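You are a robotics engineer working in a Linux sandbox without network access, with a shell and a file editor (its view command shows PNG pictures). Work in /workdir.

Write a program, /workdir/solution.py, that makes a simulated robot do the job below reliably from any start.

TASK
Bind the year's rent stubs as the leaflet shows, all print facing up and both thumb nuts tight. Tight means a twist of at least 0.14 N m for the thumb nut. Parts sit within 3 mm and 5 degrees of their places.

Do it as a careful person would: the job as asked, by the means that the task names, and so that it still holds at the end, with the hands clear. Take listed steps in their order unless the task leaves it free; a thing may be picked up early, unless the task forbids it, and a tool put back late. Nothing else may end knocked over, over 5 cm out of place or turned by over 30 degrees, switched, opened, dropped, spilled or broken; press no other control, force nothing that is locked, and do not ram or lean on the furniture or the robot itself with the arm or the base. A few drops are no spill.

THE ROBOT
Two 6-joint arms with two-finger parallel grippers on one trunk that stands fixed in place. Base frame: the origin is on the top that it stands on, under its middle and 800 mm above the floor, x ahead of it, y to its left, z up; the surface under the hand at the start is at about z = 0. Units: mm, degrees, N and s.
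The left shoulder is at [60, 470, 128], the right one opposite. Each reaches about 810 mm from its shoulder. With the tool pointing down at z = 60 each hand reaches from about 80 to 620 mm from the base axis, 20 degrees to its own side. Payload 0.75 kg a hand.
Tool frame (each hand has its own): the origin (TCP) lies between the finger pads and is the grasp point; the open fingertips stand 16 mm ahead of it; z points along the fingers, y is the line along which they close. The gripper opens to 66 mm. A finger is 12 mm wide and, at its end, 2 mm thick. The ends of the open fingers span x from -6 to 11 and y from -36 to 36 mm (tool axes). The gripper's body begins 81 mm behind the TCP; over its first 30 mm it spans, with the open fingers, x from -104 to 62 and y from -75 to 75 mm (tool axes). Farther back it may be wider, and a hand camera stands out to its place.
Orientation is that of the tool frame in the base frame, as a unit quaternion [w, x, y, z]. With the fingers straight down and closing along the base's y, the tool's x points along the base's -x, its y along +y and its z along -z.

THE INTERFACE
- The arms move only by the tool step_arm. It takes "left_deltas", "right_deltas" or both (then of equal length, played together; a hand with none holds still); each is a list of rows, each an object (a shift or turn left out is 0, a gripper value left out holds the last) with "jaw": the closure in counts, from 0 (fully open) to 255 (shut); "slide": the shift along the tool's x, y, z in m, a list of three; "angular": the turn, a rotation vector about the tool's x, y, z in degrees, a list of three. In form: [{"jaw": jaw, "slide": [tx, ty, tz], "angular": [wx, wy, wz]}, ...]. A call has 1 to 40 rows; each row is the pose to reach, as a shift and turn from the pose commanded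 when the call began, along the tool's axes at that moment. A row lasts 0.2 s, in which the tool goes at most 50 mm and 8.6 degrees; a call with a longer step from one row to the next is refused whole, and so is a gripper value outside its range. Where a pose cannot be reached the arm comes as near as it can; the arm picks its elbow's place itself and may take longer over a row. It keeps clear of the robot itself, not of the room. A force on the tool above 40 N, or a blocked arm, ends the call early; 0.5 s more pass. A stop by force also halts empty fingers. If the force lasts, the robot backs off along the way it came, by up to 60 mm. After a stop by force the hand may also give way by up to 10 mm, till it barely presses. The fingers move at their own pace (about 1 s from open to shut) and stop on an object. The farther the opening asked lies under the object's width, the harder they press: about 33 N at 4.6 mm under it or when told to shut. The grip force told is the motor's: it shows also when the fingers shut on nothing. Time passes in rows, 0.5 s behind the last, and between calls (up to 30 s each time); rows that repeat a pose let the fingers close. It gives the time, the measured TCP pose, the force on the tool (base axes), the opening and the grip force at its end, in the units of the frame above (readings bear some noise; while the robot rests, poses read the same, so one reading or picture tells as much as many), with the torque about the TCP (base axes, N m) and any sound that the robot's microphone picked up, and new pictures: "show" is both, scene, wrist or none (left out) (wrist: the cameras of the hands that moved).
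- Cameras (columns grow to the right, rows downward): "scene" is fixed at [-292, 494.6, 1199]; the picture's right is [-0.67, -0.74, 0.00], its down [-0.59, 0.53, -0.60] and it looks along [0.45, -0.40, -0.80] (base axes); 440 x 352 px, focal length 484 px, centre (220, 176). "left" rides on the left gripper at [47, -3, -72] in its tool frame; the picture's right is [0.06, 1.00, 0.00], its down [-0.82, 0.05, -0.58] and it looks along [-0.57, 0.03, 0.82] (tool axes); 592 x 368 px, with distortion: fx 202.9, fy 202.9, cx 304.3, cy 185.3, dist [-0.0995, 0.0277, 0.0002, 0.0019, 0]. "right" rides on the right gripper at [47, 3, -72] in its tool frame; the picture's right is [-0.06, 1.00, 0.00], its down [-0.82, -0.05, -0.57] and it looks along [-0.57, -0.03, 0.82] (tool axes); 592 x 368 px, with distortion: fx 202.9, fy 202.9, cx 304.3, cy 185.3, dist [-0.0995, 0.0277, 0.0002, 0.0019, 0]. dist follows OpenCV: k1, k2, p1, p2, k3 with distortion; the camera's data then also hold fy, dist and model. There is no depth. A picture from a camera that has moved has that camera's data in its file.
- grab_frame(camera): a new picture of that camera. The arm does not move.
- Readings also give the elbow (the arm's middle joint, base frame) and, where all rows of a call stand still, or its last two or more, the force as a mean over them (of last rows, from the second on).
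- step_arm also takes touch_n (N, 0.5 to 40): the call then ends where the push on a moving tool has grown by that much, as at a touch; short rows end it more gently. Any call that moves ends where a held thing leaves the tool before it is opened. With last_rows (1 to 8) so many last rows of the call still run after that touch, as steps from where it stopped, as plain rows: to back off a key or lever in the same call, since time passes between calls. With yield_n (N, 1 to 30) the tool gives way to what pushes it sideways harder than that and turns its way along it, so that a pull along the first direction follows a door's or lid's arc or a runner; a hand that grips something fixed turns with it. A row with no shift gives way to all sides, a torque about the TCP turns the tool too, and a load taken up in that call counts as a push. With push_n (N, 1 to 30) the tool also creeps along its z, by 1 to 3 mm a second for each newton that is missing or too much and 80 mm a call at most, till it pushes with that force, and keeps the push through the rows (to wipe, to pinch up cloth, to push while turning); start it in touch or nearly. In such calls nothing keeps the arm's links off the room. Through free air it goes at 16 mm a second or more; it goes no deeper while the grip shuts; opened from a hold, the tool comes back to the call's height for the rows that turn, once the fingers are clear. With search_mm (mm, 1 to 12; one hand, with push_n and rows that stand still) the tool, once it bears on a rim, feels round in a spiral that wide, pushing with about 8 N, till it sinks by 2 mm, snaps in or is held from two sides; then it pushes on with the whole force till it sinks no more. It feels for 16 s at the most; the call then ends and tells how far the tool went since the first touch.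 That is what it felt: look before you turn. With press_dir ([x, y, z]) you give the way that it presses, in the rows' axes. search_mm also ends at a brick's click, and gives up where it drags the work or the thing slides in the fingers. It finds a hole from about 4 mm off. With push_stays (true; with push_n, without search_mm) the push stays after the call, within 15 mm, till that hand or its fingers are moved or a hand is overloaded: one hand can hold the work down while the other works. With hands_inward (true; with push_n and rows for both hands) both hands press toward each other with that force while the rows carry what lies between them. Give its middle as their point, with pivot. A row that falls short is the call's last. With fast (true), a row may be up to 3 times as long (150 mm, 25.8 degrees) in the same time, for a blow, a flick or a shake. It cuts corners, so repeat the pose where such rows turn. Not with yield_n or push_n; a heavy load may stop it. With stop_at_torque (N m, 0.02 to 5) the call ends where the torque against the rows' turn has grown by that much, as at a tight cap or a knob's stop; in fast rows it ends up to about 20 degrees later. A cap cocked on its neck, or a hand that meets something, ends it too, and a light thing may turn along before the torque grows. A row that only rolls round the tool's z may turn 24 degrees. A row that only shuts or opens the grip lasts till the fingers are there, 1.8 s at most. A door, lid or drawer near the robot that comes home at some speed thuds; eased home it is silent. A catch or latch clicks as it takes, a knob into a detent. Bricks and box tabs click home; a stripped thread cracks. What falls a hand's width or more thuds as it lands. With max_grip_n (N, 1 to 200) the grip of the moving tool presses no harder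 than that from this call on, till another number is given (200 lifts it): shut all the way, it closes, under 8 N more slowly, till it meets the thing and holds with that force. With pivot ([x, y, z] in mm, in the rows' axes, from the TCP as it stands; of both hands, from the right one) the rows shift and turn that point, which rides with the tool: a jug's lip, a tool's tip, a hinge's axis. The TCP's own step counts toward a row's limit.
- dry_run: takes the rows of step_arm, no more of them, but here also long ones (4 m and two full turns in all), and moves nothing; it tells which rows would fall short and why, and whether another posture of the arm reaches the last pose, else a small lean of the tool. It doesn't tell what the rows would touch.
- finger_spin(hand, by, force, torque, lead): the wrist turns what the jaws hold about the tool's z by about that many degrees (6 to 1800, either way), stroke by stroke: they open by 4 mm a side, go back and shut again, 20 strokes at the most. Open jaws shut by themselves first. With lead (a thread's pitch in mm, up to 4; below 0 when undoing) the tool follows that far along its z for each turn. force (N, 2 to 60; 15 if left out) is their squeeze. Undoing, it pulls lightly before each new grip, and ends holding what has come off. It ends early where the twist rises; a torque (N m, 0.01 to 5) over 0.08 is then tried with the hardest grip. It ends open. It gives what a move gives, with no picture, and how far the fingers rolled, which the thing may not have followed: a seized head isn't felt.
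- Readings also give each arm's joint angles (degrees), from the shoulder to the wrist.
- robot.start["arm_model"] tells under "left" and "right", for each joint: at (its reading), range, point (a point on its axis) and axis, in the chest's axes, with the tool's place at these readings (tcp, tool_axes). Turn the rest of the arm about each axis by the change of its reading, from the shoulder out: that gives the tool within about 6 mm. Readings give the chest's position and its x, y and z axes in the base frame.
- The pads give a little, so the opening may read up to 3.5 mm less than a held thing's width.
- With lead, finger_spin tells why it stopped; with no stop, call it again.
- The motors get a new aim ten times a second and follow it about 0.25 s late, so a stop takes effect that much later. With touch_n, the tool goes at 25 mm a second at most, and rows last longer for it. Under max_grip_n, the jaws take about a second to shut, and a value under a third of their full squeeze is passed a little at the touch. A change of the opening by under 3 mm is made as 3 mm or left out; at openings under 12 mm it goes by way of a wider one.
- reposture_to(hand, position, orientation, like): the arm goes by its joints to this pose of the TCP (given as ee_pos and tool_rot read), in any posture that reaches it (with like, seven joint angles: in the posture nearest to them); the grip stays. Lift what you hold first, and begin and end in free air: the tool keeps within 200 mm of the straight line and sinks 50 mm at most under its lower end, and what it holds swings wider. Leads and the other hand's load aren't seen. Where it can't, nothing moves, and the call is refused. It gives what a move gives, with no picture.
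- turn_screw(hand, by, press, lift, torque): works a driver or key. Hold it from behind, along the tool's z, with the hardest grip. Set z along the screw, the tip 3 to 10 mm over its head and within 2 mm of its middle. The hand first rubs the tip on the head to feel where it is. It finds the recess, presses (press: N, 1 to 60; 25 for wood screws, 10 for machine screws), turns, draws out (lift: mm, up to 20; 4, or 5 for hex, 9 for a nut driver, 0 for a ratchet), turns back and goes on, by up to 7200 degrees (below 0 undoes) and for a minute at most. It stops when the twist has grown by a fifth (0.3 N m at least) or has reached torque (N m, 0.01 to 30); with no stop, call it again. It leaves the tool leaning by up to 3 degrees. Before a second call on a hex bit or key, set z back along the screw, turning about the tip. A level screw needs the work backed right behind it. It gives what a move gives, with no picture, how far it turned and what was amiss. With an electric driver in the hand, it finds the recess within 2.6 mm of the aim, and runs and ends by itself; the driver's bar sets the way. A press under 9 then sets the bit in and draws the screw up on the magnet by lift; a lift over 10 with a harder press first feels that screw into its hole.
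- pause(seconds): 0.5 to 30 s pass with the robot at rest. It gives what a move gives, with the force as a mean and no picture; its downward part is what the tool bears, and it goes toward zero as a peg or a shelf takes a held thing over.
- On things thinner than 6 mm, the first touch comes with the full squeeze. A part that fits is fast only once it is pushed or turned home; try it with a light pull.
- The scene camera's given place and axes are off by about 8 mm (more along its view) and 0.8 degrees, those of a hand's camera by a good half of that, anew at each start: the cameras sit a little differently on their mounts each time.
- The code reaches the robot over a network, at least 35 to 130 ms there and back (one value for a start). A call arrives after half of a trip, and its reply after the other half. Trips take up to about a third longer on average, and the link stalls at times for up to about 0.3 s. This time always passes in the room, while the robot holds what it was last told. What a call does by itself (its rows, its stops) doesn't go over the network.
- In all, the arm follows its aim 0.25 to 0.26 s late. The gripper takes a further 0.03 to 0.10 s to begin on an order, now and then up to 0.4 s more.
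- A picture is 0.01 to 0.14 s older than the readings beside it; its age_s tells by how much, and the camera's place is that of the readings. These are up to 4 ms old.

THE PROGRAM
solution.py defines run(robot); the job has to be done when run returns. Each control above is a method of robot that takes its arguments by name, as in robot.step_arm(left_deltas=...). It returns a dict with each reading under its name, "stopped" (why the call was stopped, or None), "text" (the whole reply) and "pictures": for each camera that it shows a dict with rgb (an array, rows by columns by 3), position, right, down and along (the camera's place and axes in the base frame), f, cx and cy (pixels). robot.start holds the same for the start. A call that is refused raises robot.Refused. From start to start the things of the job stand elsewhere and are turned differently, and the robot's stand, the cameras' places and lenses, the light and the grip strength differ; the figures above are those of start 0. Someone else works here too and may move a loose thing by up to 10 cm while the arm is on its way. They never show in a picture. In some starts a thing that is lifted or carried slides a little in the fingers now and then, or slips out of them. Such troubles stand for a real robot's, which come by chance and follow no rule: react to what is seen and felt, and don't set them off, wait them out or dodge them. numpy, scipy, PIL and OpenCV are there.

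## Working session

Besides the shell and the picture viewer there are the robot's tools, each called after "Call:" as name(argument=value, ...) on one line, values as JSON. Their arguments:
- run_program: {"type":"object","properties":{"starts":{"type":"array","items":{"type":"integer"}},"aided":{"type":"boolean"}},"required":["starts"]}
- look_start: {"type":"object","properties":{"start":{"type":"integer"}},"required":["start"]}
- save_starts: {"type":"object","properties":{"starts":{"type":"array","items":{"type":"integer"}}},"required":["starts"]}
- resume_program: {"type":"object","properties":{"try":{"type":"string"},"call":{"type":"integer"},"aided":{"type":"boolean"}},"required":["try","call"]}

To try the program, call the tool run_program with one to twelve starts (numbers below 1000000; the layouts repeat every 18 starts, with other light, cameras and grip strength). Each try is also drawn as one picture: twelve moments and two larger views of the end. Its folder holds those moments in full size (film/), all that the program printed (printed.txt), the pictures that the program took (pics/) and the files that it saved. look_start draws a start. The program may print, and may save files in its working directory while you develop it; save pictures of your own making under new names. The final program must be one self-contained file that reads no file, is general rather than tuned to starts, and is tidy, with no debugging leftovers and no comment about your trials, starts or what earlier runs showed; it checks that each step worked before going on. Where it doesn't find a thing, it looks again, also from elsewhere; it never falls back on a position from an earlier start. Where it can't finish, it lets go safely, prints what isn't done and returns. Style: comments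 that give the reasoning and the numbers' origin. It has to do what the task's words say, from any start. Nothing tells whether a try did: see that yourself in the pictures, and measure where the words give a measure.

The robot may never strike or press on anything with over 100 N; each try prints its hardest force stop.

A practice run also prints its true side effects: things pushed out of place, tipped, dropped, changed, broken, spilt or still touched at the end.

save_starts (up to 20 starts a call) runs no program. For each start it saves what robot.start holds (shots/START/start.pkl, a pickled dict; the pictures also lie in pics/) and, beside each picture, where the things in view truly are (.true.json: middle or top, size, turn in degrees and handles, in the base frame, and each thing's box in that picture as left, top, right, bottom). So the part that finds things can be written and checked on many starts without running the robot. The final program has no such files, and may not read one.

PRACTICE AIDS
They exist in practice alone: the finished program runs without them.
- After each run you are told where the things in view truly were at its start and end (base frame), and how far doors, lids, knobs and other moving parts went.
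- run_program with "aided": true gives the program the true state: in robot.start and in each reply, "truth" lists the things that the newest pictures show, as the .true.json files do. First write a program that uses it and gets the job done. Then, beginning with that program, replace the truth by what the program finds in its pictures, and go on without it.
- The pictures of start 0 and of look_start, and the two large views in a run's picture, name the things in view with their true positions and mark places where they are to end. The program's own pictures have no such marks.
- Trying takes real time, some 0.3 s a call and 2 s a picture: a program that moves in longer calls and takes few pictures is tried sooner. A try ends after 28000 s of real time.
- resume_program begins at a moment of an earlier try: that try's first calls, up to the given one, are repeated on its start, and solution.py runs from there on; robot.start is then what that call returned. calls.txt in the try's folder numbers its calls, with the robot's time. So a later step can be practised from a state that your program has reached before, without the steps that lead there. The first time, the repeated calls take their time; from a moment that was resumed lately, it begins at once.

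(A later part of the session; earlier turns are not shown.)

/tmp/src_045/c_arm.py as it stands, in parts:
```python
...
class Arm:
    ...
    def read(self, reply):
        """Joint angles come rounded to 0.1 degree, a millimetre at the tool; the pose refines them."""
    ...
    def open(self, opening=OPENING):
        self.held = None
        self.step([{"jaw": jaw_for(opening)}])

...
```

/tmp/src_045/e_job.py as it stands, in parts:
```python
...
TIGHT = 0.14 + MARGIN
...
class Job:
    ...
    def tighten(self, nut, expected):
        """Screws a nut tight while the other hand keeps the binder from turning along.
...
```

```bash
cd /workdir && sed -n 440,857p src/e_job.py
```

```text
    def examine(self, arm, nut):
        """Views of a nut: at a slant from the side away from the binder, and from right above."""
        pairs = [[level(*nut.pose[:3, 3], yaw) @ DOWN @ pose((x, 0, -up)) for x in (up - 5, -38)]
                 for up in (50, 95) for yaw in range(0, 360, 30)]
        for pair in sorted(pairs, key=lambda pair: 3 * pair[0][2, 3] - norm(gap(pair[0], self.back.pose)[:2])):
            if all(self.free(arm, nudged(tool, (0, 0, -10)), OPENING) for tool in pair):
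                for tool in pair:
                    arm.travel(tool, opening=OPENING)
                    yield arm.look()
                return
        raise Stuck(f"the {nut.name} is out of reach")

    def right_up(self, arm, nut):
        """True if a nut stands on its collar. If not, it is laid on the emptied board, turned toward upright.

        By leaning one way to take it and the other way to lay it down, the hand turns it by 80 degrees
        at a time. From 38 degrees off upright it falls onto its collar.
        """
        views, expected = list(self.examine(arm, nut)), nut.pose[:3, 3] - (0, 0, 5)
        tilt, frame, match = nut_rest(views, expected)
        nut.pose = level(*frame[:3, 3] + (0, 0, 5), -90) if match > 0.35 else None
        if nut.pose is None or norm(frame[:3, 3] - expected) > 14:
            return False
        if tilt == 0:
            return True
        # Unless it lies upside down, only a grasp square to its axis holds, and there is room for a deeper one.
        length, depth = (nut.size[0], 4) if tilt == 180 else (10, 7)
        head = replace(nut, size=(length, *nut.size[1:]), top=TIP_HEIGHT + depth, pose=frame)
        board = self.boards[arm.side]
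        leaning = [grasp for lean in (40, -40) for grasp in self.grasps(arm, head, lean, 3)
                   if grasp[:3, 2] @ frame[:3, 0] > 0 and self.free(arm, grasp, 32)]
        if leaning and norm(gap(frame, board)[:2]) < 30 and len(self.misses) < 2:
            grasp = max(leaning, key=arm.room)
        else:
            grasp, _ = self.choose(arm, head, views[1], 0)
        if grasp is None or len(self.misses) > 3:
            self.push_along(arm, head, views[1])
            nut.pose = None
            return False
        arm.travel(nudged(grasp, (0, 0, 25)), opening=32)
        if self.pinch(arm, head, grasp):
            if head.round:      # it may be turned any way, so let that be the way the fingers point
                x, y = grasp[:2, 2] + 0.01 * grasp[:2, 0]
                frame = level(*frame[:3, 3], np.degrees(np.arctan2(y, x)))
            hold = inv(frame) @ grasp
            turn = min(tilt, 40 + np.degrees(np.arcsin(hold[0, 2])))
            ends = [board @ level(0, 0, 12.5, yaw) @ pose(turn=(0, turn, 0)) @ hold for yaw in (90, -90, 60, -120)]
            end = next((end for end in ends if self.free(arm, end, 32)), grasp)
            arm.travel(nudged(end, (0, 0, 12)))
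            arm.settle(nudged(end, (0, 0, 10)), 3, 1.5)
            arm.move(end, pace=5)
            nut.pose = level(*carry(end @ inv(hold), (0, 0, 0)), -90) if arm.has(nut) else None
            arm.open(32)
        return False

    def take(self, arm, thing):
        """Picks a thing up from wherever it lies now. False if it has got out of that arm's sight or reach."""
        shifts = 0
        for _ in range(20):
            if thing.pose is None:
                self.find(arm, thing)
            if thing.pose is None or arm.room(level(*thing.pose[:3, 3] + (0, -40 * arm.side, 60), 0) @ DOWN) < 0:
                return False
            aimed = self.grasps(arm, thing)
            if not aimed:
                self.draw_out(arm, thing)
                continue
            if thing.round and self.nut_fell and not self.right_up(arm, thing):
                continue
            arm.travel(self.hover(thing, aimed[0]), opening=OPENING)
            view = arm.look()
            if not self.spot(view, thing):
                self.find(arm, thing)
                continue
            if not any(norm(gap(aimed[0], grasp)) < 12 for grasp in self.grasps(arm, thing)):
                continue        # it is measured best from right above
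            grasp, way = self.choose(arm, thing, view, shifts)
            if grasp is None or len(self.misses) > 3:
                self.push_along(arm, thing, view)
            elif way.any():
                self.shift(arm, thing, grasp, way)
                shifts += 1
            elif not thing.symmetric and (arm.name, end_of(inv(grasp) @ thing.pose)) not in self.corrections:
                self.sight_in(arm, arm.side)        # it can only be taken the other way round
            elif self.pinch(arm, thing, grasp):
                self.lift(arm, thing, grasp)
                return True
        raise Stuck(f"the {thing.name} couldn't be picked up")

    def lift(self, arm, thing, grasp):
        if thing.symmetric:     # however it is gripped, it counts as held the usual way round
            thing.pose = thing.pose @ level(0, 0, 0, yaw_of(inv(thing.pose) @ grasp @ DOWN) + 90 * arm.side - 90)
        self.vacated.append((thing.size, thing.pose))
        arm.held, arm.grip = thing, inv(arm.tool) @ thing.pose
        arm.grip[1, 3] = 0      # the fingers centre it
        arm.move(nudged(grasp, (0, 0, 30)), pace=15)
        self.regard(arm)

    def regard(self, arm):
        """Measures how the thing sits in the fingers, where it may have slid, and gives the view."""
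        view, spread = arm.look(), (3, 3, 1.5, 1, 1, 1) if arm.held.round else (3, 1, 2, 2, 4, 2)
        # A wide search would rather take the edge of a like colour behind, so a narrow one vies with it.
        frame, share = max((view.fit(arm.held, view.tool @ arm.grip, spread, reaches) for reaches in ((3, 2), WIDE)),
                           key=lambda fit: fit[1])
        if share > 0.4:
            arm.grip = inv(view.tool) @ frame
        view.solids.append(arm.held.solid(view.tool @ arm.grip, 1.5))
        return view

    def put_back(self, arm):
        """Lays what the fingers hold where it was taken from."""
        grasp = arm.held.pose @ inv(arm.grip)
        arm.travel(nudged(grasp, (0, 0, 25)))
        arm.move(nudged(grasp, (0, 0, 2)), pace=8)
        arm.open()

    # ---- putting it over the posts

    def find_binder(self, arm):
        face, before = self.face, yaw_of(self.back.pose)
        self.find(arm, face)
        turn = yaw_of(face.pose) - before
        if not face.labels:     # it looks much the same end for end
            turn = wrapped(2 * turn) / 2
        self.back.pose = level(*face.pose[:2, 3], self.back.top, before + turn)

    def by_cover(self, view):
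        """The closed binder's pose, or None. The tips don't stand out against the clamp bar."""
        face, (x0, x1, y0, y1) = self.face, self.face.labels[0]
        guess, match = view.search(face, face.pose[:3, 3], 36, yaw_of(face.pose) + np.arange(-30, 31, 3))
        view.solids += [nut.solid(guess @ pose((*nut.seat, 16)), 5) for nut in self.nuts if nut in self.stack]
        label, to_label = Thing("label", GREY, (x1 - x0, y1 - y0, 0), 0, 0), (0, (y0 + y1) / 2, -self.bar.size[2])
        frame, share = view.fit(label, guess @ pose(to_label), (6, 4, 0.05, 0.1, 0.1, 3), (22, 10, 5, 2))
        if match < 0.15 or share < 0.6:
            return None
        # The label can't be mistaken. Cover and bar both have 0.75 mm of play on the posts, so each has half a say.
        frame = frame @ pose(np.subtract((0, POST_Y, 0), to_label))
        bar, _ = view.fit(self.bound_bar, frame, (2, 1, 0.05, 0.1, 0.1, 1), (6, 4, 2))
        way = (gap(frame, bar) / 2).clip(-1, 1)
        return nudged(frame, way[:3], way[3:]) @ pose((0, -POST_Y, self.back.top - self.height))

    def binder_in(self, view, reach):
        return self.by_cover(view) if self.bar in self.stack else view.posts(self.back.pose, reach)

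    def overhead(self, end):
        """The tool above the binder, with its camera over the post at that end."""
        return self.back.pose @ level(0, POST_Y, POST_LENGTH + 40, 90 + 90 * end) @ DOWN

    def over_tips(self, arm, height):
        """The tool when the held part's holes are so far above the posts' tips."""
        return self.back.pose @ pose((*arm.held.seat, POST_LENGTH + arm.held.size[2] + height)) @ inv(arm.grip)

    def lookout(self, arm, end):
        """The tool swung aside about the post under its camera: then no part that it holds hides a tip."""
        swung = self.back.pose @ level(end * POST_X, POST_Y, POST_LENGTH + 38, end * 58)
        return swung @ level(-52 * end, -54, 0, 90 + 90 * end) @ DOWN

    def sight_in(self, arm, end):
        """Learns how far the lookout misplaces the posts, by seeing them from where the hand threads."""
        for _ in range(3):
            arm.travel(self.back.pose @ level(0, 0, POST_LENGTH + 26, 90 + 90 * end) @ DOWN, opening=OPENING)
            view = self.look(arm)
            if self.stack == [self.back]:
                frame, share = view.fit(self.back, self.back.pose, (4, 4, 3, 0.1, 0.1, 3))
                if share > 0.7:
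                    arm.faults[FOOT[2]] += self.back.top - frame[2, 3]
                    view.place()
            true = view.posts(self.back.pose, 7)
            if true is not None:
                self.back.pose = true
                arm.move(self.lookout(arm, end))
                seeming = self.look(arm).posts(true, 5)
                if seeming is not None:
                    self.corrections[arm.name, end] = inv(seeming) @ true
                    return
            self.find_binder(arm)
        raise Stuck("the posts weren't found")

    def sunk(self, arm):
        """How far the higher of the held part's holes has got below the tips."""
        tool = self.regard(arm).tool
        return POST_LENGTH - carry(inv(self.back.pose) @ tool @ arm.grip, arm.held.holes)[:, 2].max()

    def engage(self, arm):
        """Lowers the holes onto the tips in two short steps, since a miss pushes the part out of the grip."""
        if arm.held is self.bar:    # it mirrors the wood, so it is measured best against the cover
            arm.move(self.over_tips(arm, 14), pace=20)
            self.regard(arm)
        arm.move(self.over_tips(arm, 14), self.over_tips(arm, 5), pace=20)
        arm.settle(self.over_tips(arm, 4), 0.9, 2)
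        for depth, enough in ((4, 4), (8, 3)):      # what stands on a tip seems to have sunk by 2.5 mm at most
            arm.move(self.over_tips(arm, -depth), pace=2)
            sunk = self.sunk(arm)
            if sunk < 0.7 or arm.askew:
                break
            if sunk > enough:
                return True
        arm.move(self.over_tips(arm, 8), pace=4)
        return False

    def slide_down(self, arm):
        """Takes the held part down the posts in stages. Where it catches, it is eased off and comes anew."""
        # Fingertips that stand out below a part must not touch the stack, or they drag it as they open.
        below = max(0, FINGERTIP + 2 - arm.grip[2, 3] - arm.held.size[2])
        sunk, end = LEDGE - 4, max(POST_LENGTH + self.back.top - self.height - below - 1.5, 6)
        for _ in range(14):
            depth = min(sunk + 11, end)
            arm.move(self.over_tips(arm, -depth), pace=5)
            lag = gap(self.over_tips(arm, -depth), arm.tool)[2]
            if lag > 4:         # in free air the tool lags by 3 mm at most
                sunk = max(depth - lag - 4, 5)
                arm.move(self.over_tips(arm, -sunk), pace=4)
            elif (sunk := depth) == end:
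                return

    def thread(self, arm, part, aims):
        """Puts the held part over the posts and lets it go. False if the holes won't find the tips."""
        end = end_of(arm.grip)
        key = (arm.name, part.name if part.round else end)
        for x, y in islice(aims, len(AIMS)):
            arm.travel(self.overhead(end) if part.round else self.lookout(arm, end))
            frame = self.binder_in(self.regard(arm), 9)
            if frame is None:
                self.find_binder(arm)
                continue
            correction = self.corrections.get(key, np.eye(4)) @ pose((x * end, y, 0))
            self.back.pose = frame @ correction
            if arm.askew or self.strayed:
                break
            if self.engage(arm):
                self.corrections[key] = correction
                if not part.round:
                    self.slide_down(arm)
                arm.open(part.size[1] + 8)
                arm.move(arm.rise(TRAVEL_HEIGHT), pace=20)
                return True
        return False

    def rub_down(self, arm, part):
        """Frees a part that hangs on the posts: shut fingers circle as they press between them. True if it is down."""
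        heights = np.arange(self.back.top + POST_LENGTH + part.size[2], self.height - 4, -0.4)
        circling = [self.back.pose @ level(x, POST_Y + y, z - self.back.top + FINGERTIP, 90 - 90 * arm.side) @ DOWN
                    for z, (x, y, _) in zip(heights, cycle(2.5 * CIRCLE[::9]))]
        arm.travel(nudged(circling[0], (0, 0, 8)), opening=0)
        for stage in np.array_split(circling, len(circling) // 12):
            if not arm.move(*stage, pace=5) or gap(stage[-1], arm.tool)[2] > 8:
                break
        down = arm.tool[2, 3] - FINGERTIP < self.height + 3.5
        arm.move(arm.rise(TRAVEL_HEIGHT), pace=20)
        return down

    def confirm(self, arm, part):
        """Counts a part to the stack if it lies there, print up; it is looked at from both ends in case it glares."""
        rises = np.arange(0, self.back.top + POST_LENGTH - LEDGE - self.height, 12)
        look, rubbed = self.bound_bar if part is self.bar else part, 0
        self.stack.append(part)
        for end in (-arm.side, arm.side) * 2:
            arm.travel(self.overhead(end), opening=OPENING)
            view = arm.look()
            if not view.sits(look, self.seat(part)) and (frame := self.binder_in(view, 16)) is not None:
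                self.back.pose = frame      # the binder has shifted as the part went down
            view.place()
            seat = self.seat(part)
            if view.sits(look, seat) and (part.round or rubbed > 1 or view.lies_flat(look, seat)):
                part.pose = seat
                return True
            if not part.round and any(view.sits(look, nudged(seat, (0, 0, rise))) for rise in rises):
                rubbed += self.rub_down(arm, part)
            elif end == arm.side:
                break
        self.stack.pop()
        return False

    def add(self, part):
        arm, other = self.arms[::part.side]
        aims = cycle(AIMS)
        for _ in range(10):
            if self.strayed:
                self.park(arm)
                self.fetch_binder()
            try:
                if not self.take(arm, part):
                    self.park(arm)
                    arm, other = other, arm
                    continue
                if self.thread(arm, part, aims):
                    part.pose = self.face.pose
                else:
                    self.put_back(arm)
            except Dropped:
                part.pose = arm.tool @ arm.grip
                arm.open(part.size[1] + 8)
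            # What slips out right over the posts may well end up on them.
            if norm(gap(part.pose, self.back.pose)[:2]) < 50 and self.confirm(arm, part):
                return self.park(arm)
            self.nut_fell |= part.round
            self.find(arm, part)
        raise Stuck(f"the {part.name} couldn't be brought over the posts")

    # ---- the nuts

    def approach(self, arm, nut):
        self.locate(arm)
        nut.pose = self.back.pose @ pose((*nut.seat, nut.pose[2, 3] - self.back.top))
        arm.move(nudged(arm.tool, (*gap(arm.tool, nut.pose)[:2], 0)), opening=40)

    def grip_nut(self, arm, nut):
        """Winds the wrist back above a nut and shuts the fingers hard on the upper 8 mm of its head."""
        above = nudged(arm.tool, (0, 0, nut.pose[2, 3] + FINGERTIP + 5 - arm.tool[2, 3]))
        arm.roll(arm.joints_for(above, arm.q), -STROKE / 2)
        frame, share = arm.look().fit(nut, nut.pose, (3, 3, 0.05, 0.1, 0.1, 0.1), WIDE)
        if share > 0.4:
            nut.pose = frame
        grasp = level(*nut.pose[:3, 3] + (0, 0, FINGERTIP - 8), yaw_of(arm.tool @ DOWN)) @ DOWN
        for _ in range(5):
            arm.settle(grasp, 1.2, 1.5, tries=3)
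            arm.held, arm.grip = nut, inv(arm.tool) @ nut.pose
            arm.shut(200)
            # The jolt may let the hand sink. 6 mm lower, the fingertips would turn the clamp bar instead.
            if abs(gap(grasp, arm.tool)[2]) < 2.5:
                return
            arm.open(40)
        raise Stuck(f"the {nut.name} couldn't be gripped")

    def stroke(self, arm, nut, twists):
        """Turns a nut as far as the wrist goes, and adds to twists what it took. True once it is tight.

        The strain eases within a second of each step, so a reading tells a little less than it was.
        """
        self.grip_nut(arm, nut)
        centre, wrist, tight = arm.q, -STROKE / 2, False
        while wrist < STROKE / 2 - 20 and not tight:
            wrist = min(wrist + np.clip((TIGHT - max(twists[-3:])) / STIFFNESS, 20, STROKE / 3), STROKE / 2)
            arm.roll(centre, wrist)
            if len(arm.idle) < 12:      # for five strokes the nut runs free: only the wrist's friction shows
                arm.idle.append(arm.twist)
            twists.append(arm.twist - min(np.mean(arm.idle), 0.15))
            tight = reached(twists) > TIGHT
        top = nut.pose[2, 3] - PITCH * (wrist + STROKE / 2) / 360
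        nut.pose = level(*arm.tool[:2, 3], max(top, self.height + nut.size[2] - 0.5), 0)
        arm.open(40)
        return tight

    def hold_down(self, arm):
        """Presses shut fingers on the back's ledge, leaning out over its corner, away from the other hand."""
        end = -arm.side
        for _ in range(5):
            self.locate(arm)
            if self.strayed:
                self.park(arm)
                self.fetch_binder()
                continue
            touch = self.back.pose @ pose((68 * end, 22, 2.5), (-25, 25 * end, 0)) @ level(0, 0, FINGERTIP, 90) @ DOWN
            near, away = touch @ pose((0, 0, -6)), touch @ pose((0, 0, -120))
            arm.travel(away, opening=0)
            arm.move(near, pace=20)
            arm.settle(near, 1.5, 2)
            arm.move(touch, nudged(touch, (0, 0, -6)), pace=3)     # the arm springs by about 2 N a mm
            if arm.push > 6 and abs(gap(touch, arm.tool)[2]) < 4:
                return near, away
            arm.move(near, away, pace=20)
        raise Stuck("the binder couldn't be held down")

    def tighten(self, nut, expected):
        """Screws a nut tight while the other hand keeps the binder from turning along.

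        expected is the twist that it may have already.
        """
        arm, helper = self.arms if nut.seat[0] < 0 else self.arms[::-1]
        twists, tight = [expected], False
        for _ in range(6):
            way_out = self.hold_down(helper)
            try:
                self.approach(arm, nut)
                tight = any(self.stroke(arm, nut, twists) for _ in range(10))       # the thread asks for seven
            except Dropped:     # a weak grip may not bear the whole margin; half of it will do then
                arm.open(40)
                tight = reached(twists) > TIGHT - MARGIN / 2
            finally:
                self.park(arm)
                helper.move(*way_out, pace=20)
                self.park(helper)
            if tight:
                return
        raise Stuck(f"the {nut.name} doesn't come tight")

    def work(self):
        self.survey()
        self.fetch_binder()
        for arm in self.arms:
            self.sight_in(arm, -arm.side)
            self.park(arm)
        for part in self.parts:
            self.add(part)
        for nut in self.nuts:
            self.tighten(nut, 0)
        self.tighten(self.nuts[0], TIGHT)       # the second nut squeezes the stack, which eases the first

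    def give_up(self):
        """Lays down what is held and takes the hands clear."""
        for arm in self.arms:
            with suppress(Dropped):
                if arm.held:
                    self.put_back(arm)
            arm.open(max(arm.width, 40))
            self.park(arm)


def run(robot):
    job = Job(robot)
    try:
        job.work()
        print("The stubs are bound and both thumb nuts are tight.")
    except (Stuck, robot.Refused) as reason:
        left = [part.name for part in job.parts if part not in job.stack]
        print(f"Stopped: {reason}. Not done: {', '.join(left + ['tightening the thumb nuts'])}.")
        job.give_up()
```

```bash
cd /workdir && python - <<'E'
p='src/e_job.py'
s=open(p).read()
old='''        for nut in self.nuts:
            self.tighten(nut, 0)
        self.tighten(self.nuts[0], TIGHT)       # the second nut squeezes the stack, which eases the first
'''
new='''        # Each nut squeezes the stack, which eases the other, so both get a second go.
        for expected, nut in product((0, TIGHT), self.nuts):
            self.tighten(nut, expected)
'''
assert old in s
open(p,'w').write(s.replace(old,new))
E
./mk.sh && awk 'length>120' src/*.py; cat src/d_vision.py; cat dev/ts.py; python dev/ts.py 045 | head -60
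```

```text
# ------------------------------------------------------------------- seeing

def classify(rgb, light, balance):
    """The colour name of each pixel. Ratios of the channels don't change in shadow.

    Typical (log R/G, log B/G): wood (0.19, -0.27), paper and steel (0.02, -0.04), pink (0.42, 0.07),
    maroon (0.55, 0.04), yellow (0.09, -0.7), brass (0.28, -1.15), green (-0.31, -0.33), blue
    (-0.25, 0.22). The limits lie between them. Maroon is also less than half as bright as pink.
    """
    red, green, blue = np.moveaxis(np.log(rgb + np.float32(2)), -1, 0)
    a, b = red - green, blue - green
    # In bright light a colour's strongest channel burns out; the other two still tell it from paper.
    red_burnt, _, blue_burnt = np.moveaxis(rgb > 243 * np.minimum(balance, 1), -1, 0)
    colours = np.full(a.shape, WOOD, np.int8)
    colours[(a - b < 0.21) & (abs(a) < 0.15) & (b < 0.15) & ~(red_burnt & (b < -0.13))] = GREY
    reddish = (a + 0.9 * b > 0.25) & (a > 0.2) | red_burnt & ((b > 0.02) | (a > 0.07) & ((b > 0) | blue_burnt))
    colours[reddish] = PINK
    colours[reddish & (green - np.log(light) < 3 * (a - 0.49) - 0.55)] = MAROON
    yellowish = (b + 1.3 * a < -0.25) & (b < -0.35) & (a > -0.1)
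    colours[yellowish] = YELLOW
    colours[yellowish & (a - 0.2 * b > 0.37)] = BRASS
    colours[(a < -0.12) & (b < -0.12)] = GREEN
    colours[(a < -0.1) & ((b > 0.1) | blue_burnt)] = BLUE
    return colours


NEAR, WIDE = (7, 4, 2), (14, 7, 4, 2)       # pixels within which a fit seeks edges, round by round


def square(cell, half):
    return np.meshgrid(*[cell * np.arange(-half, half + 1)] * 2)


class View:
    """A hand camera's picture with the place that it was taken from."""

    def __init__(self, arm, shot):
        self.arm, self.q, self.width = arm, arm.q, arm.width
        self.focal = np.array([shot["f"], shot["fy"]])
        self.centre = np.array([shot["cx"], shot["cy"]])
        self.distortion = shot["dist"]
        # The upper third of the picture is free of the fingers and mostly shows wood. In a camera's
        # first picture, from high above the desk, that tells its colour cast.
        wood = shot["rgb"][:len(shot["rgb"]) // 3:4, ::4].reshape(-1, 3) + 2.0
        if arm.balance is None:
            arm.balance = np.exp((0.19, 0, -0.27)) / np.median((wood / wood[:, 1:2])[wood[:, 0] < 252], axis=0)
        self.rgb = np.ascontiguousarray((shot["rgb"] * arm.balance).round().clip(0, 255), np.uint8)
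        self.light = np.percentile(wood[:, 1], 60)
        self.place()

    def place(self):
        self.tool = self.arm.true_chain(self.q)[0]
        self.camera = self.tool @ self.arm.mount
        # Each finger is a wedge; these five planes enclose its outline in the pictures.
        wedge = np.array([(0, -1, 0, 0), (0, 1, 0.7, -16), (1, 0.2, 0.36, -16), (-1, 0, 0.15, -7),
                          (0, 0, 1, -FINGERTIP - 2)])
        self.solids = [wedge * (1, s, 1, 1) @ inv(self.tool @ pose((0, s * self.width / 2, 0))) for s in (1, -1)]

    def pixels(self, points):
        ray = carry(inv(self.camera), points)
        depth = np.maximum(ray[..., 2], 1)
        x, y = np.clip(ray[..., 0] / depth, -3, 3), np.clip(ray[..., 1] / depth, -3, 3)
        k1, k2, p1, p2, _ = self.distortion
        r2 = x * x + y * y
        gain = 1 + k1 * r2 + k2 * r2 * r2 + 2 * p1 * y + 2 * p2 * x
        return np.stack([x * gain + p2 * r2, y * gain + p1 * r2], -1) * self.focal + self.centre

    def sees(self, points):
        """Which points lie in the picture with none of the known solids in the way."""
        pixels, eye = self.pixels(points), self.camera[:3, 3]
        seen = ((pixels > 3) & (pixels < np.array(self.rgb.shape[1::-1]) - 4)).all(-1)
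        for solid in self.solids:
            slope = (points - eye) @ solid[:, :3].T + 1e-9
            cut = -(solid[:, :3] @ eye + solid[:, 3]) / slope
            seen &= np.where(slope < 0, cut, 0).max(-1).clip(0) >= np.where(slope > 0, cut, 1).min(-1).clip(None, 1)
        return seen

    def sample(self, pixels):
        grid = pixels.reshape(len(pixels), -1, 2).astype(np.float32)
        values = cv2.remap(self.rgb, grid, None, cv2.INTER_LINEAR, borderMode=cv2.BORDER_REPLICATE)
        return values.reshape(pixels.shape[:-1] + (3,)).astype(np.float32)

    def colours(self, rgb):
        return classify(rgb, self.light, self.arm.balance)

    def search(self, thing, around, reach, yaws):
        """The level pose, at the height of around, whose look matches best, and the match (up to 1)."""
        cell = 2.0
        half = int((norm(thing.size[:2]) / 2 + 18) / cell)
        x, y = square(cell, half + int(reach / cell))
        ground = np.stack([x, y, 0 * x], -1) + around
        colours = self.colours(cv2.GaussianBlur(self.sample(self.pixels(ground)), (3, 3), 0.6))
        seen = self.sees(ground)
        names = sorted({WOOD, thing.colour} | ({GREY} if thing.labels else set()))
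        if thing.colour == BRASS:
            colours[colours == YELLOW] = BRASS
        if thing.labels or thing.side:      # any other colour may be the ground that it lies on
            colours[~np.isin(colours, names)] = WOOD
        signs = np.stack([np.where(colours == name, 1, -1) * seen for name in names], -1).astype(np.float32)
        x, y = square(cell, half)
        best = (None, -1)
        for yaw in yaws:
            cos, sin = np.cos(np.radians(yaw)), np.sin(np.radians(yaw))
            look = thing.colours_at(cos * x + sin * y, cos * y - sin * x)
            shares = np.stack([(look == name) / (look == name).sum() for name in names], -1)
            # Each colour counts for where it belongs and against where another does.
            weights = (len(names) * shares - shares.sum(-1, keepdims=True)) / (2 * len(names) * (len(names) - 1))
            _, match, _, at = cv2.minMaxLoc(cv2.matchTemplate(signs, weights.astype(np.float32), cv2.TM_CCORR))
            if match > best[1]:
                best = (level(*ground[at[1] + half, at[0] + half], yaw), match)
        return best

    def trace(self, thing, frame, reach):
        """Seeks the thing's edges within reach pixels of where frame puts them.

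        Gives the points of the thing that should show, where each was found (NaN if not) and the
        edge's normal in the picture.
        """
        points, normals = thing.edges(carry(inv(frame), self.camera[:3, 3]))
        seen = self.sees(carry(frame, points))
        points, normals = points[seen], normals[seen]
        if not len(points):
            return points, points[:, :2], points[:, :2]
        at = self.pixels(carry(frame, points))
        along = unit(self.pixels(carry(frame, points + np.cross((0, 0, 0.1), normals))) - at)
        across = along[:, ::-1] * (-1, 1)
        steps = np.arange(-reach - 4, reach + 4.1, 0.5)
        profile = self.sample(at[:, None, None] + steps[:, None, None] * across[:, None, None]
                              + np.arange(-1.5, 2)[:, None] * along[:, None, None]).mean(2)
        inside = np.isin(self.colours(profile), thing.hues)
        windows = np.lib.stride_tricks.sliding_window_view(inside, 17, axis=1)
        score = windows[..., 3:8].mean(-1) - windows[..., 9:14].mean(-1) - 0.1 * abs(steps[8:-8]) / reach
        first = score.argmax(1)
        # The blur mixes the two colours in proportion to light, not to pixel values. The outer
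        # colour's own direction is left out, so that a shadow on it doesn't shift the edge.
        light = (profile[np.arange(len(at))[:, None], first[:, None] + np.arange(17)] / 255) ** 2.2
        inner, outer = light[:, 1:4].mean(1), unit(light[:, -4:-1].mean(1))
        key = inner - outer * (inner * outer).sum(1, keepdims=True)
        share = (light[:, 3:-3] * key[:, None]).sum(2) / ((inner * key).sum(1, keepdims=True) + 1e-9)
        offset = steps[first + 8] + (share.clip(-0.2, 1.2).sum(1) - 5.5) / 2
        offset[score.max(1) < 0.6] = np.nan
        return points, at + offset[:, None] * across, across

    def fit(self, thing, guess, spread, reaches=NEAR):
        """The pose near guess that puts the thing's edges on the picture's, and the share of them found.

        spread is how far guess may be off: mm along, and degrees about, the thing's own axes.
        """
        change, spread, share = np.zeros(6), np.array(spread, float), 0
        for reach in reaches:
            points, found, across = self.trace(thing, guess @ pose(change[:3], change[3:]), reach)
            good = np.isfinite(found[:, 0])
            if good.sum() < 10:
                return guess, 0

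            def misses(c):
                at = self.pixels(carry(guess @ pose(c[:3], c[3:]), points[good]))
                return ((at - found[good]) * across[good]).sum(1)
            for _ in range(4):
                miss = misses(change)
                slopes = np.transpose([(misses(change + d) - miss) / 0.01 for d in 0.01 * np.eye(6)])
                weighted = slopes.T / (1 + (miss / (0.3 * reach)) ** 2)
                change = change - np.linalg.solve(weighted @ slopes + np.diag(spread ** -2),
                                                  weighted @ miss + change / spread ** 2)
            share = (abs(misses(change)) < 1).sum() / len(points)
        return guess @ pose(change[:3], change[3:]), share

    def tip(self, around, reach):
        """Where a post's tip shows in the level plane through around, and how clearly (up to 1)."""
        cell, half, eye = 0.25, 44, self.camera[:3, 3]
        x, y = square(cell, half + int(reach / cell))
        plane = np.stack([x, y, 0 * x], -1) + around
        red, green, blue = np.moveaxis(np.log(self.sample(self.pixels(plane)) + 2), -1, 0)
        grey = (1 - np.hypot(red - green, blue - green) / 0.4).clip(0, 0.85) * self.sees(plane)
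        # Seen from the eye, the thread's cross-sections cover a row of discs in that plane.
        depths = np.arange(12)[:, None, None]
        shrink = depths / (eye[2] - around[2] + depths)
        x, y = square(cell, half)
        away = (np.hypot(x - shrink * (eye - around)[0], y - shrink * (eye - around)[1])
                - (1 - shrink) * np.minimum(1.5 + depths, 2.5))
        rim = away.min(0) * np.exp(-away.min(0) ** 2 / 2) * (away.argmin(0) < len(depths) - 1)
        weights = rim.clip(None, 0) / rim.clip(None, 0).sum() - rim.clip(0) / rim.clip(0).sum()
        _, contrast, _, at = cv2.minMaxLoc(cv2.matchTemplate(grey, weights.astype(np.float32), cv2.TM_CCORR))
        found = plane[at[1] + half, at[0] + half]
        # Where a finger cuts the post off, it would seem to end there.
        return found, contrast * self.sees(found + np.array([(3, 0, 0), (-3, 0, 0), (0, 3, 0), (0, -3, 0)])).all()

    def posts(self, frame, reach):
        """The binder's pose by its two tips; None unless both show clearly."""
        tips, contrasts = zip(*[self.tip(tip, reach) for tip in carry(frame, TIPS)])
        # The farther tip is seen at a slant that blurs where it ends, so it only gives the direction.
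        near, line = norm(tips - self.camera[:3, 3], axis=1).argmin(), tips[1] - tips[0]
        found = level(*tips[near], np.degrees(np.arctan2(line[1], line[0]))) @ pose(-TIPS[near])
        return found if min(contrasts) > 0.12 and -12 < norm(line) - 2 * POST_X < 5 else None

    def patch(self, frame, rect):
        """x, y and colour of the points of a rectangle in that frame, as far as they show."""
        x, y = np.mgrid[rect[0]:rect[1]:1.5, rect[2]:rect[3]:1.5]
        points = carry(frame, np.stack([x, y, 0 * x], -1))
        seen = self.sees(points)
        return x[seen], y[seen], self.colours(self.sample(self.pixels(points)))[seen]

    def likeness(self, thing, frame):
        """How much of the thing's colour, or of its labels if that is less, shows where frame puts it."""
        x, y, colours = self.patch(frame, np.add(thing.outline, (3, -3, 3, -3)))
        coloured, shows = thing.colours_at(x, y) == thing.colour, np.isin(colours, thing.hues)
        return min([hits.mean() for hits in (shows[coloured], ~shows[~coloured]) if len(hits) > 30], default=0)

    def share(self, hues, frame, x, y, length, width):
        """How much of a place in that frame has these colours."""
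        _, _, colours = self.patch(frame, (x - length / 2, x + length / 2, y - width / 2, y + width / 2))
        return np.isin(colours, hues).sum() / max(len(colours), 1)

    def clutter(self, frame, *place):
        """How much of it isn't bare wood."""
        return self.share(range(GREY, BLUE + 1), frame, *place)

    def tab_shows(self, card, frame):
        return self.share(card.colour, frame, np.mean(card.tab[:2]), np.mean(card.tab[2:]), 5, 8)

    def right_way_round(self, card, frame):
        """frame, or frame turned end for end: whichever has the card's colour at the tab and not at the holes."""
        return max((frame, frame @ HALF_TURN), key=lambda at: 2 * self.tab_shows(card, at)
                   - sum(self.share(card.colour, at, x, y, 3.1, 3.1) for x, y, _ in card.holes))

    def sits(self, part, seat):
        """Whether a part shows near its seat, print up. Beside the posts it would stand out over the stack's edge."""
        for shift in product((0, -2, 2, -4, 4), repeat=2):
            at, edge = seat @ pose((*shift, 0)), -part.size[1] / 2
            overhang = max(self.share((part.colour, *part.mirrors), at, x, edge - 8, 12, 4) for x in (-49, 49))
            if overhang < 0.4 and self.likeness(part, at) > 0.75 and (not part.tab or self.tab_shows(part, at) > 0.5):
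                return True
        return False

    def lies_flat(self, part, seat):
        """Whether a part has come all the way down the posts: any higher, it would look larger."""
        frame, share = self.fit(replace(part, strict=True), seat, (3, 3, 3, 0.5, 2, 2))
        return share > 0.6 and (carry(frame, part.holes) - carry(seat, part.holes))[:, 2].max() < 3.5

    def nut_rests(self, around):
        """For each of NUT_RESTS, how well outline and bore match a nut near there, and the ray to its head."""
        eye, cell, half = self.camera[:3, 3], 0.5, 32
        ray = unit(around - eye)
        right = unit(np.cross(self.camera[:3, 1], ray))
        plane = np.array([right, np.cross(ray, right)])     # square to the line of sight
        points = around + np.stack(square(cell, 2 * half), -1) @ plane
        _, green, blue = np.moveaxis(np.log(self.sample(self.pixels(points)) + 2), -1, 0)
        brass = ((green - blue - 0.4) / 0.6).clip(0, 1)     # 0 on wood, 1 on brass
        pits = np.tanh(cv2.morphologyEx(green, cv2.MORPH_BLACKHAT, np.ones((15, 15))) / 0.4)
        matches, rays = [], []
        for tilt, yaw in NUT_RESTS:
            axes = (level(0, 0, 0, yaw) @ pose(turn=(0, -tilt, 0)))[:3, :3]

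            def outline(*cylinders):
                """Weights that give the contrast across their outline."""
                shape = np.zeros((2 * half + 1,) * 2, np.float32)
                for radius, *ends in cylinders:
                    rims = np.concatenate([radius * CIRCLE + (0, 0, z) for z in ends]) @ axes.T @ plane.T
                    cv2.fillConvexPoly(shape, cv2.convexHull(np.int32(16 * (rims / cell + half))), 1, shift=4)
                shape -= cv2.GaussianBlur(shape, None, 3)
                return shape / shape.clip(0).sum()
            # Whether the bore opens in the head or in the collar is all that tells up from down.
            facing = float(-axes[:, 2] @ ray)
            bore = (2.6, NUT_HEAD[1] if facing > 0 else NUT_COLLAR[2])
            weights = np.dstack([outline(NUT_HEAD, NUT_COLLAR), abs(facing) / 2 * outline(bore)])
            _, match, _, at = cv2.minMaxLoc(cv2.matchTemplate(np.dstack([brass, pits]), weights, cv2.TM_CCORR))
            matches.append(match - 0.1 * abs(facing))       # a bore that should show and doesn't counts against it
            rays.append(unit(points[at[1] + half, at[0] + half] - eye))
        return np.array(matches), np.array(rays)


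def nut_rest(views, head):
    """A nut's tilt, a level frame in its head with x toward the collar, and the match; head is a first guess."""
    for _ in range(2):      # the first round finds its distance, and so its size in the pictures
        found = [view.nut_rests(head) for view in views]
        matches = np.mean([matches for matches, _ in found], axis=0)
        across = [np.eye(3) - np.outer(*rays[[matches.argmax()] * 2]) for _, rays in found]
        head = np.linalg.solve(sum(across), sum(one @ view.camera[:3, 3] for one, view in zip(across, views)))
    tilt, yaw = NUT_RESTS[matches.argmax()]
    return tilt, level(*head, yaw), matches.max()


def calibrate(arms, sightings):
    """Finds the arms' faults and the things' places that explain all sightings together.

    A sighting is a view, a thing, points of that thing and the pixels where they showed.
    """
    things = list(dict.fromkeys(thing for _, thing, _, _ in sightings))
    views = list(dict.fromkeys(view for view, _, _, _ in sightings))
    count = len(arms) * len(FAULT_SPREAD)

    def misses(values):
        for arm, faults in zip(arms, values[:count].reshape(len(arms), -1)):
            arm.faults = faults * FAULT_SPREAD
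        for thing, (x, y, yaw) in zip(things, values[count:].reshape(-1, 3)):
            thing.pose = level(x, y, thing.top, yaw)
        for view in views:
            view.place()
        errors = np.concatenate([(view.pixels(carry(thing.pose, points)) - pixels).ravel()
                                 for view, thing, points, pixels in sightings]) / 0.5
        # Beyond a pixel an error counts ever less: the thing may have been moved meanwhile.
        return np.r_[errors / (1 + errors ** 2 / 4) ** 0.3, values[:count]]

    start = np.r_[np.concatenate([arm.faults / FAULT_SPREAD for arm in arms]),
                  np.ravel([(*thing.pose[:2, 3], yaw_of(thing.pose)) for thing in things])]
    return np.median(abs(misses(least_squares(misses, start, x_scale="jac", ftol=1e-3, max_nfev=25).x))) * 0.5

import glob,re,sys
for f in sorted(glob.glob('runs/%s*/trace.txt'%sys.argv[1])):
    T=open(f).read().split('== tighten')[1:]
    if len(T)<3: continue
    fr=[float(re.findall(r'fric (\S+)',t)[-1]) if 'fric' in t else 0 for t in T]
    def seq(t,f,n):
        o=[]
        for l in t.split('\n'):
            m=re.search(r'roll (\S+) -> \S+ twist (\S+)',l)
            if m: o.append('|' if m.group(1)=='-165' else '%d'%round(100*(float(m.group(2))-f)))
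            elif 'hold_down' in l: o.append('H')
        return ' '.join(o[-n:])
    g=re.findall(r'shut \S+ (\S+)',T[0])[-1]
    print(f[14:16],g,' R:',seq(T[0],fr[0],7),' L:',seq(T[1],fr[1],7),' R2:',seq(T[2],fr[0],30))
55 31.1  R: 0 | 4 13 20 11 18  L: 5 9 15 | 12 18 20  R2: H | 12 22 22
56 22.7  R: | 4 8 16 18 18 20  L: 3 7 11 | 19 16 22  R2: H | 15 21
57 33.1  R: 10 10 15 18 | 15 23  L: | 0 10 14 11 20 18  R2: H | 19 23
58 22.0  R: 0 1 | 3 9 17 22  L: 9 11 16 | 16 18 27  R2: H | 13 22
59 23.5  R: 8 14 14 18 18 | 19  L: 15 | 15 18 18 15 26  R2: H | 11 17 18 22
60 33.2  R: -3 3 | 1 8 17 20  L: | 1 7 13 15 20 20  R2: H | 16 22
61 25.9  R: | 7 5 9 15 19 18  L: | 1 10 18 13 17 20  R2: H | 20 24
62 32.8  R: 5 14 18 17 15 | 20  L: 8 10 | 17 16 18 18  R2: H | 18 19
```

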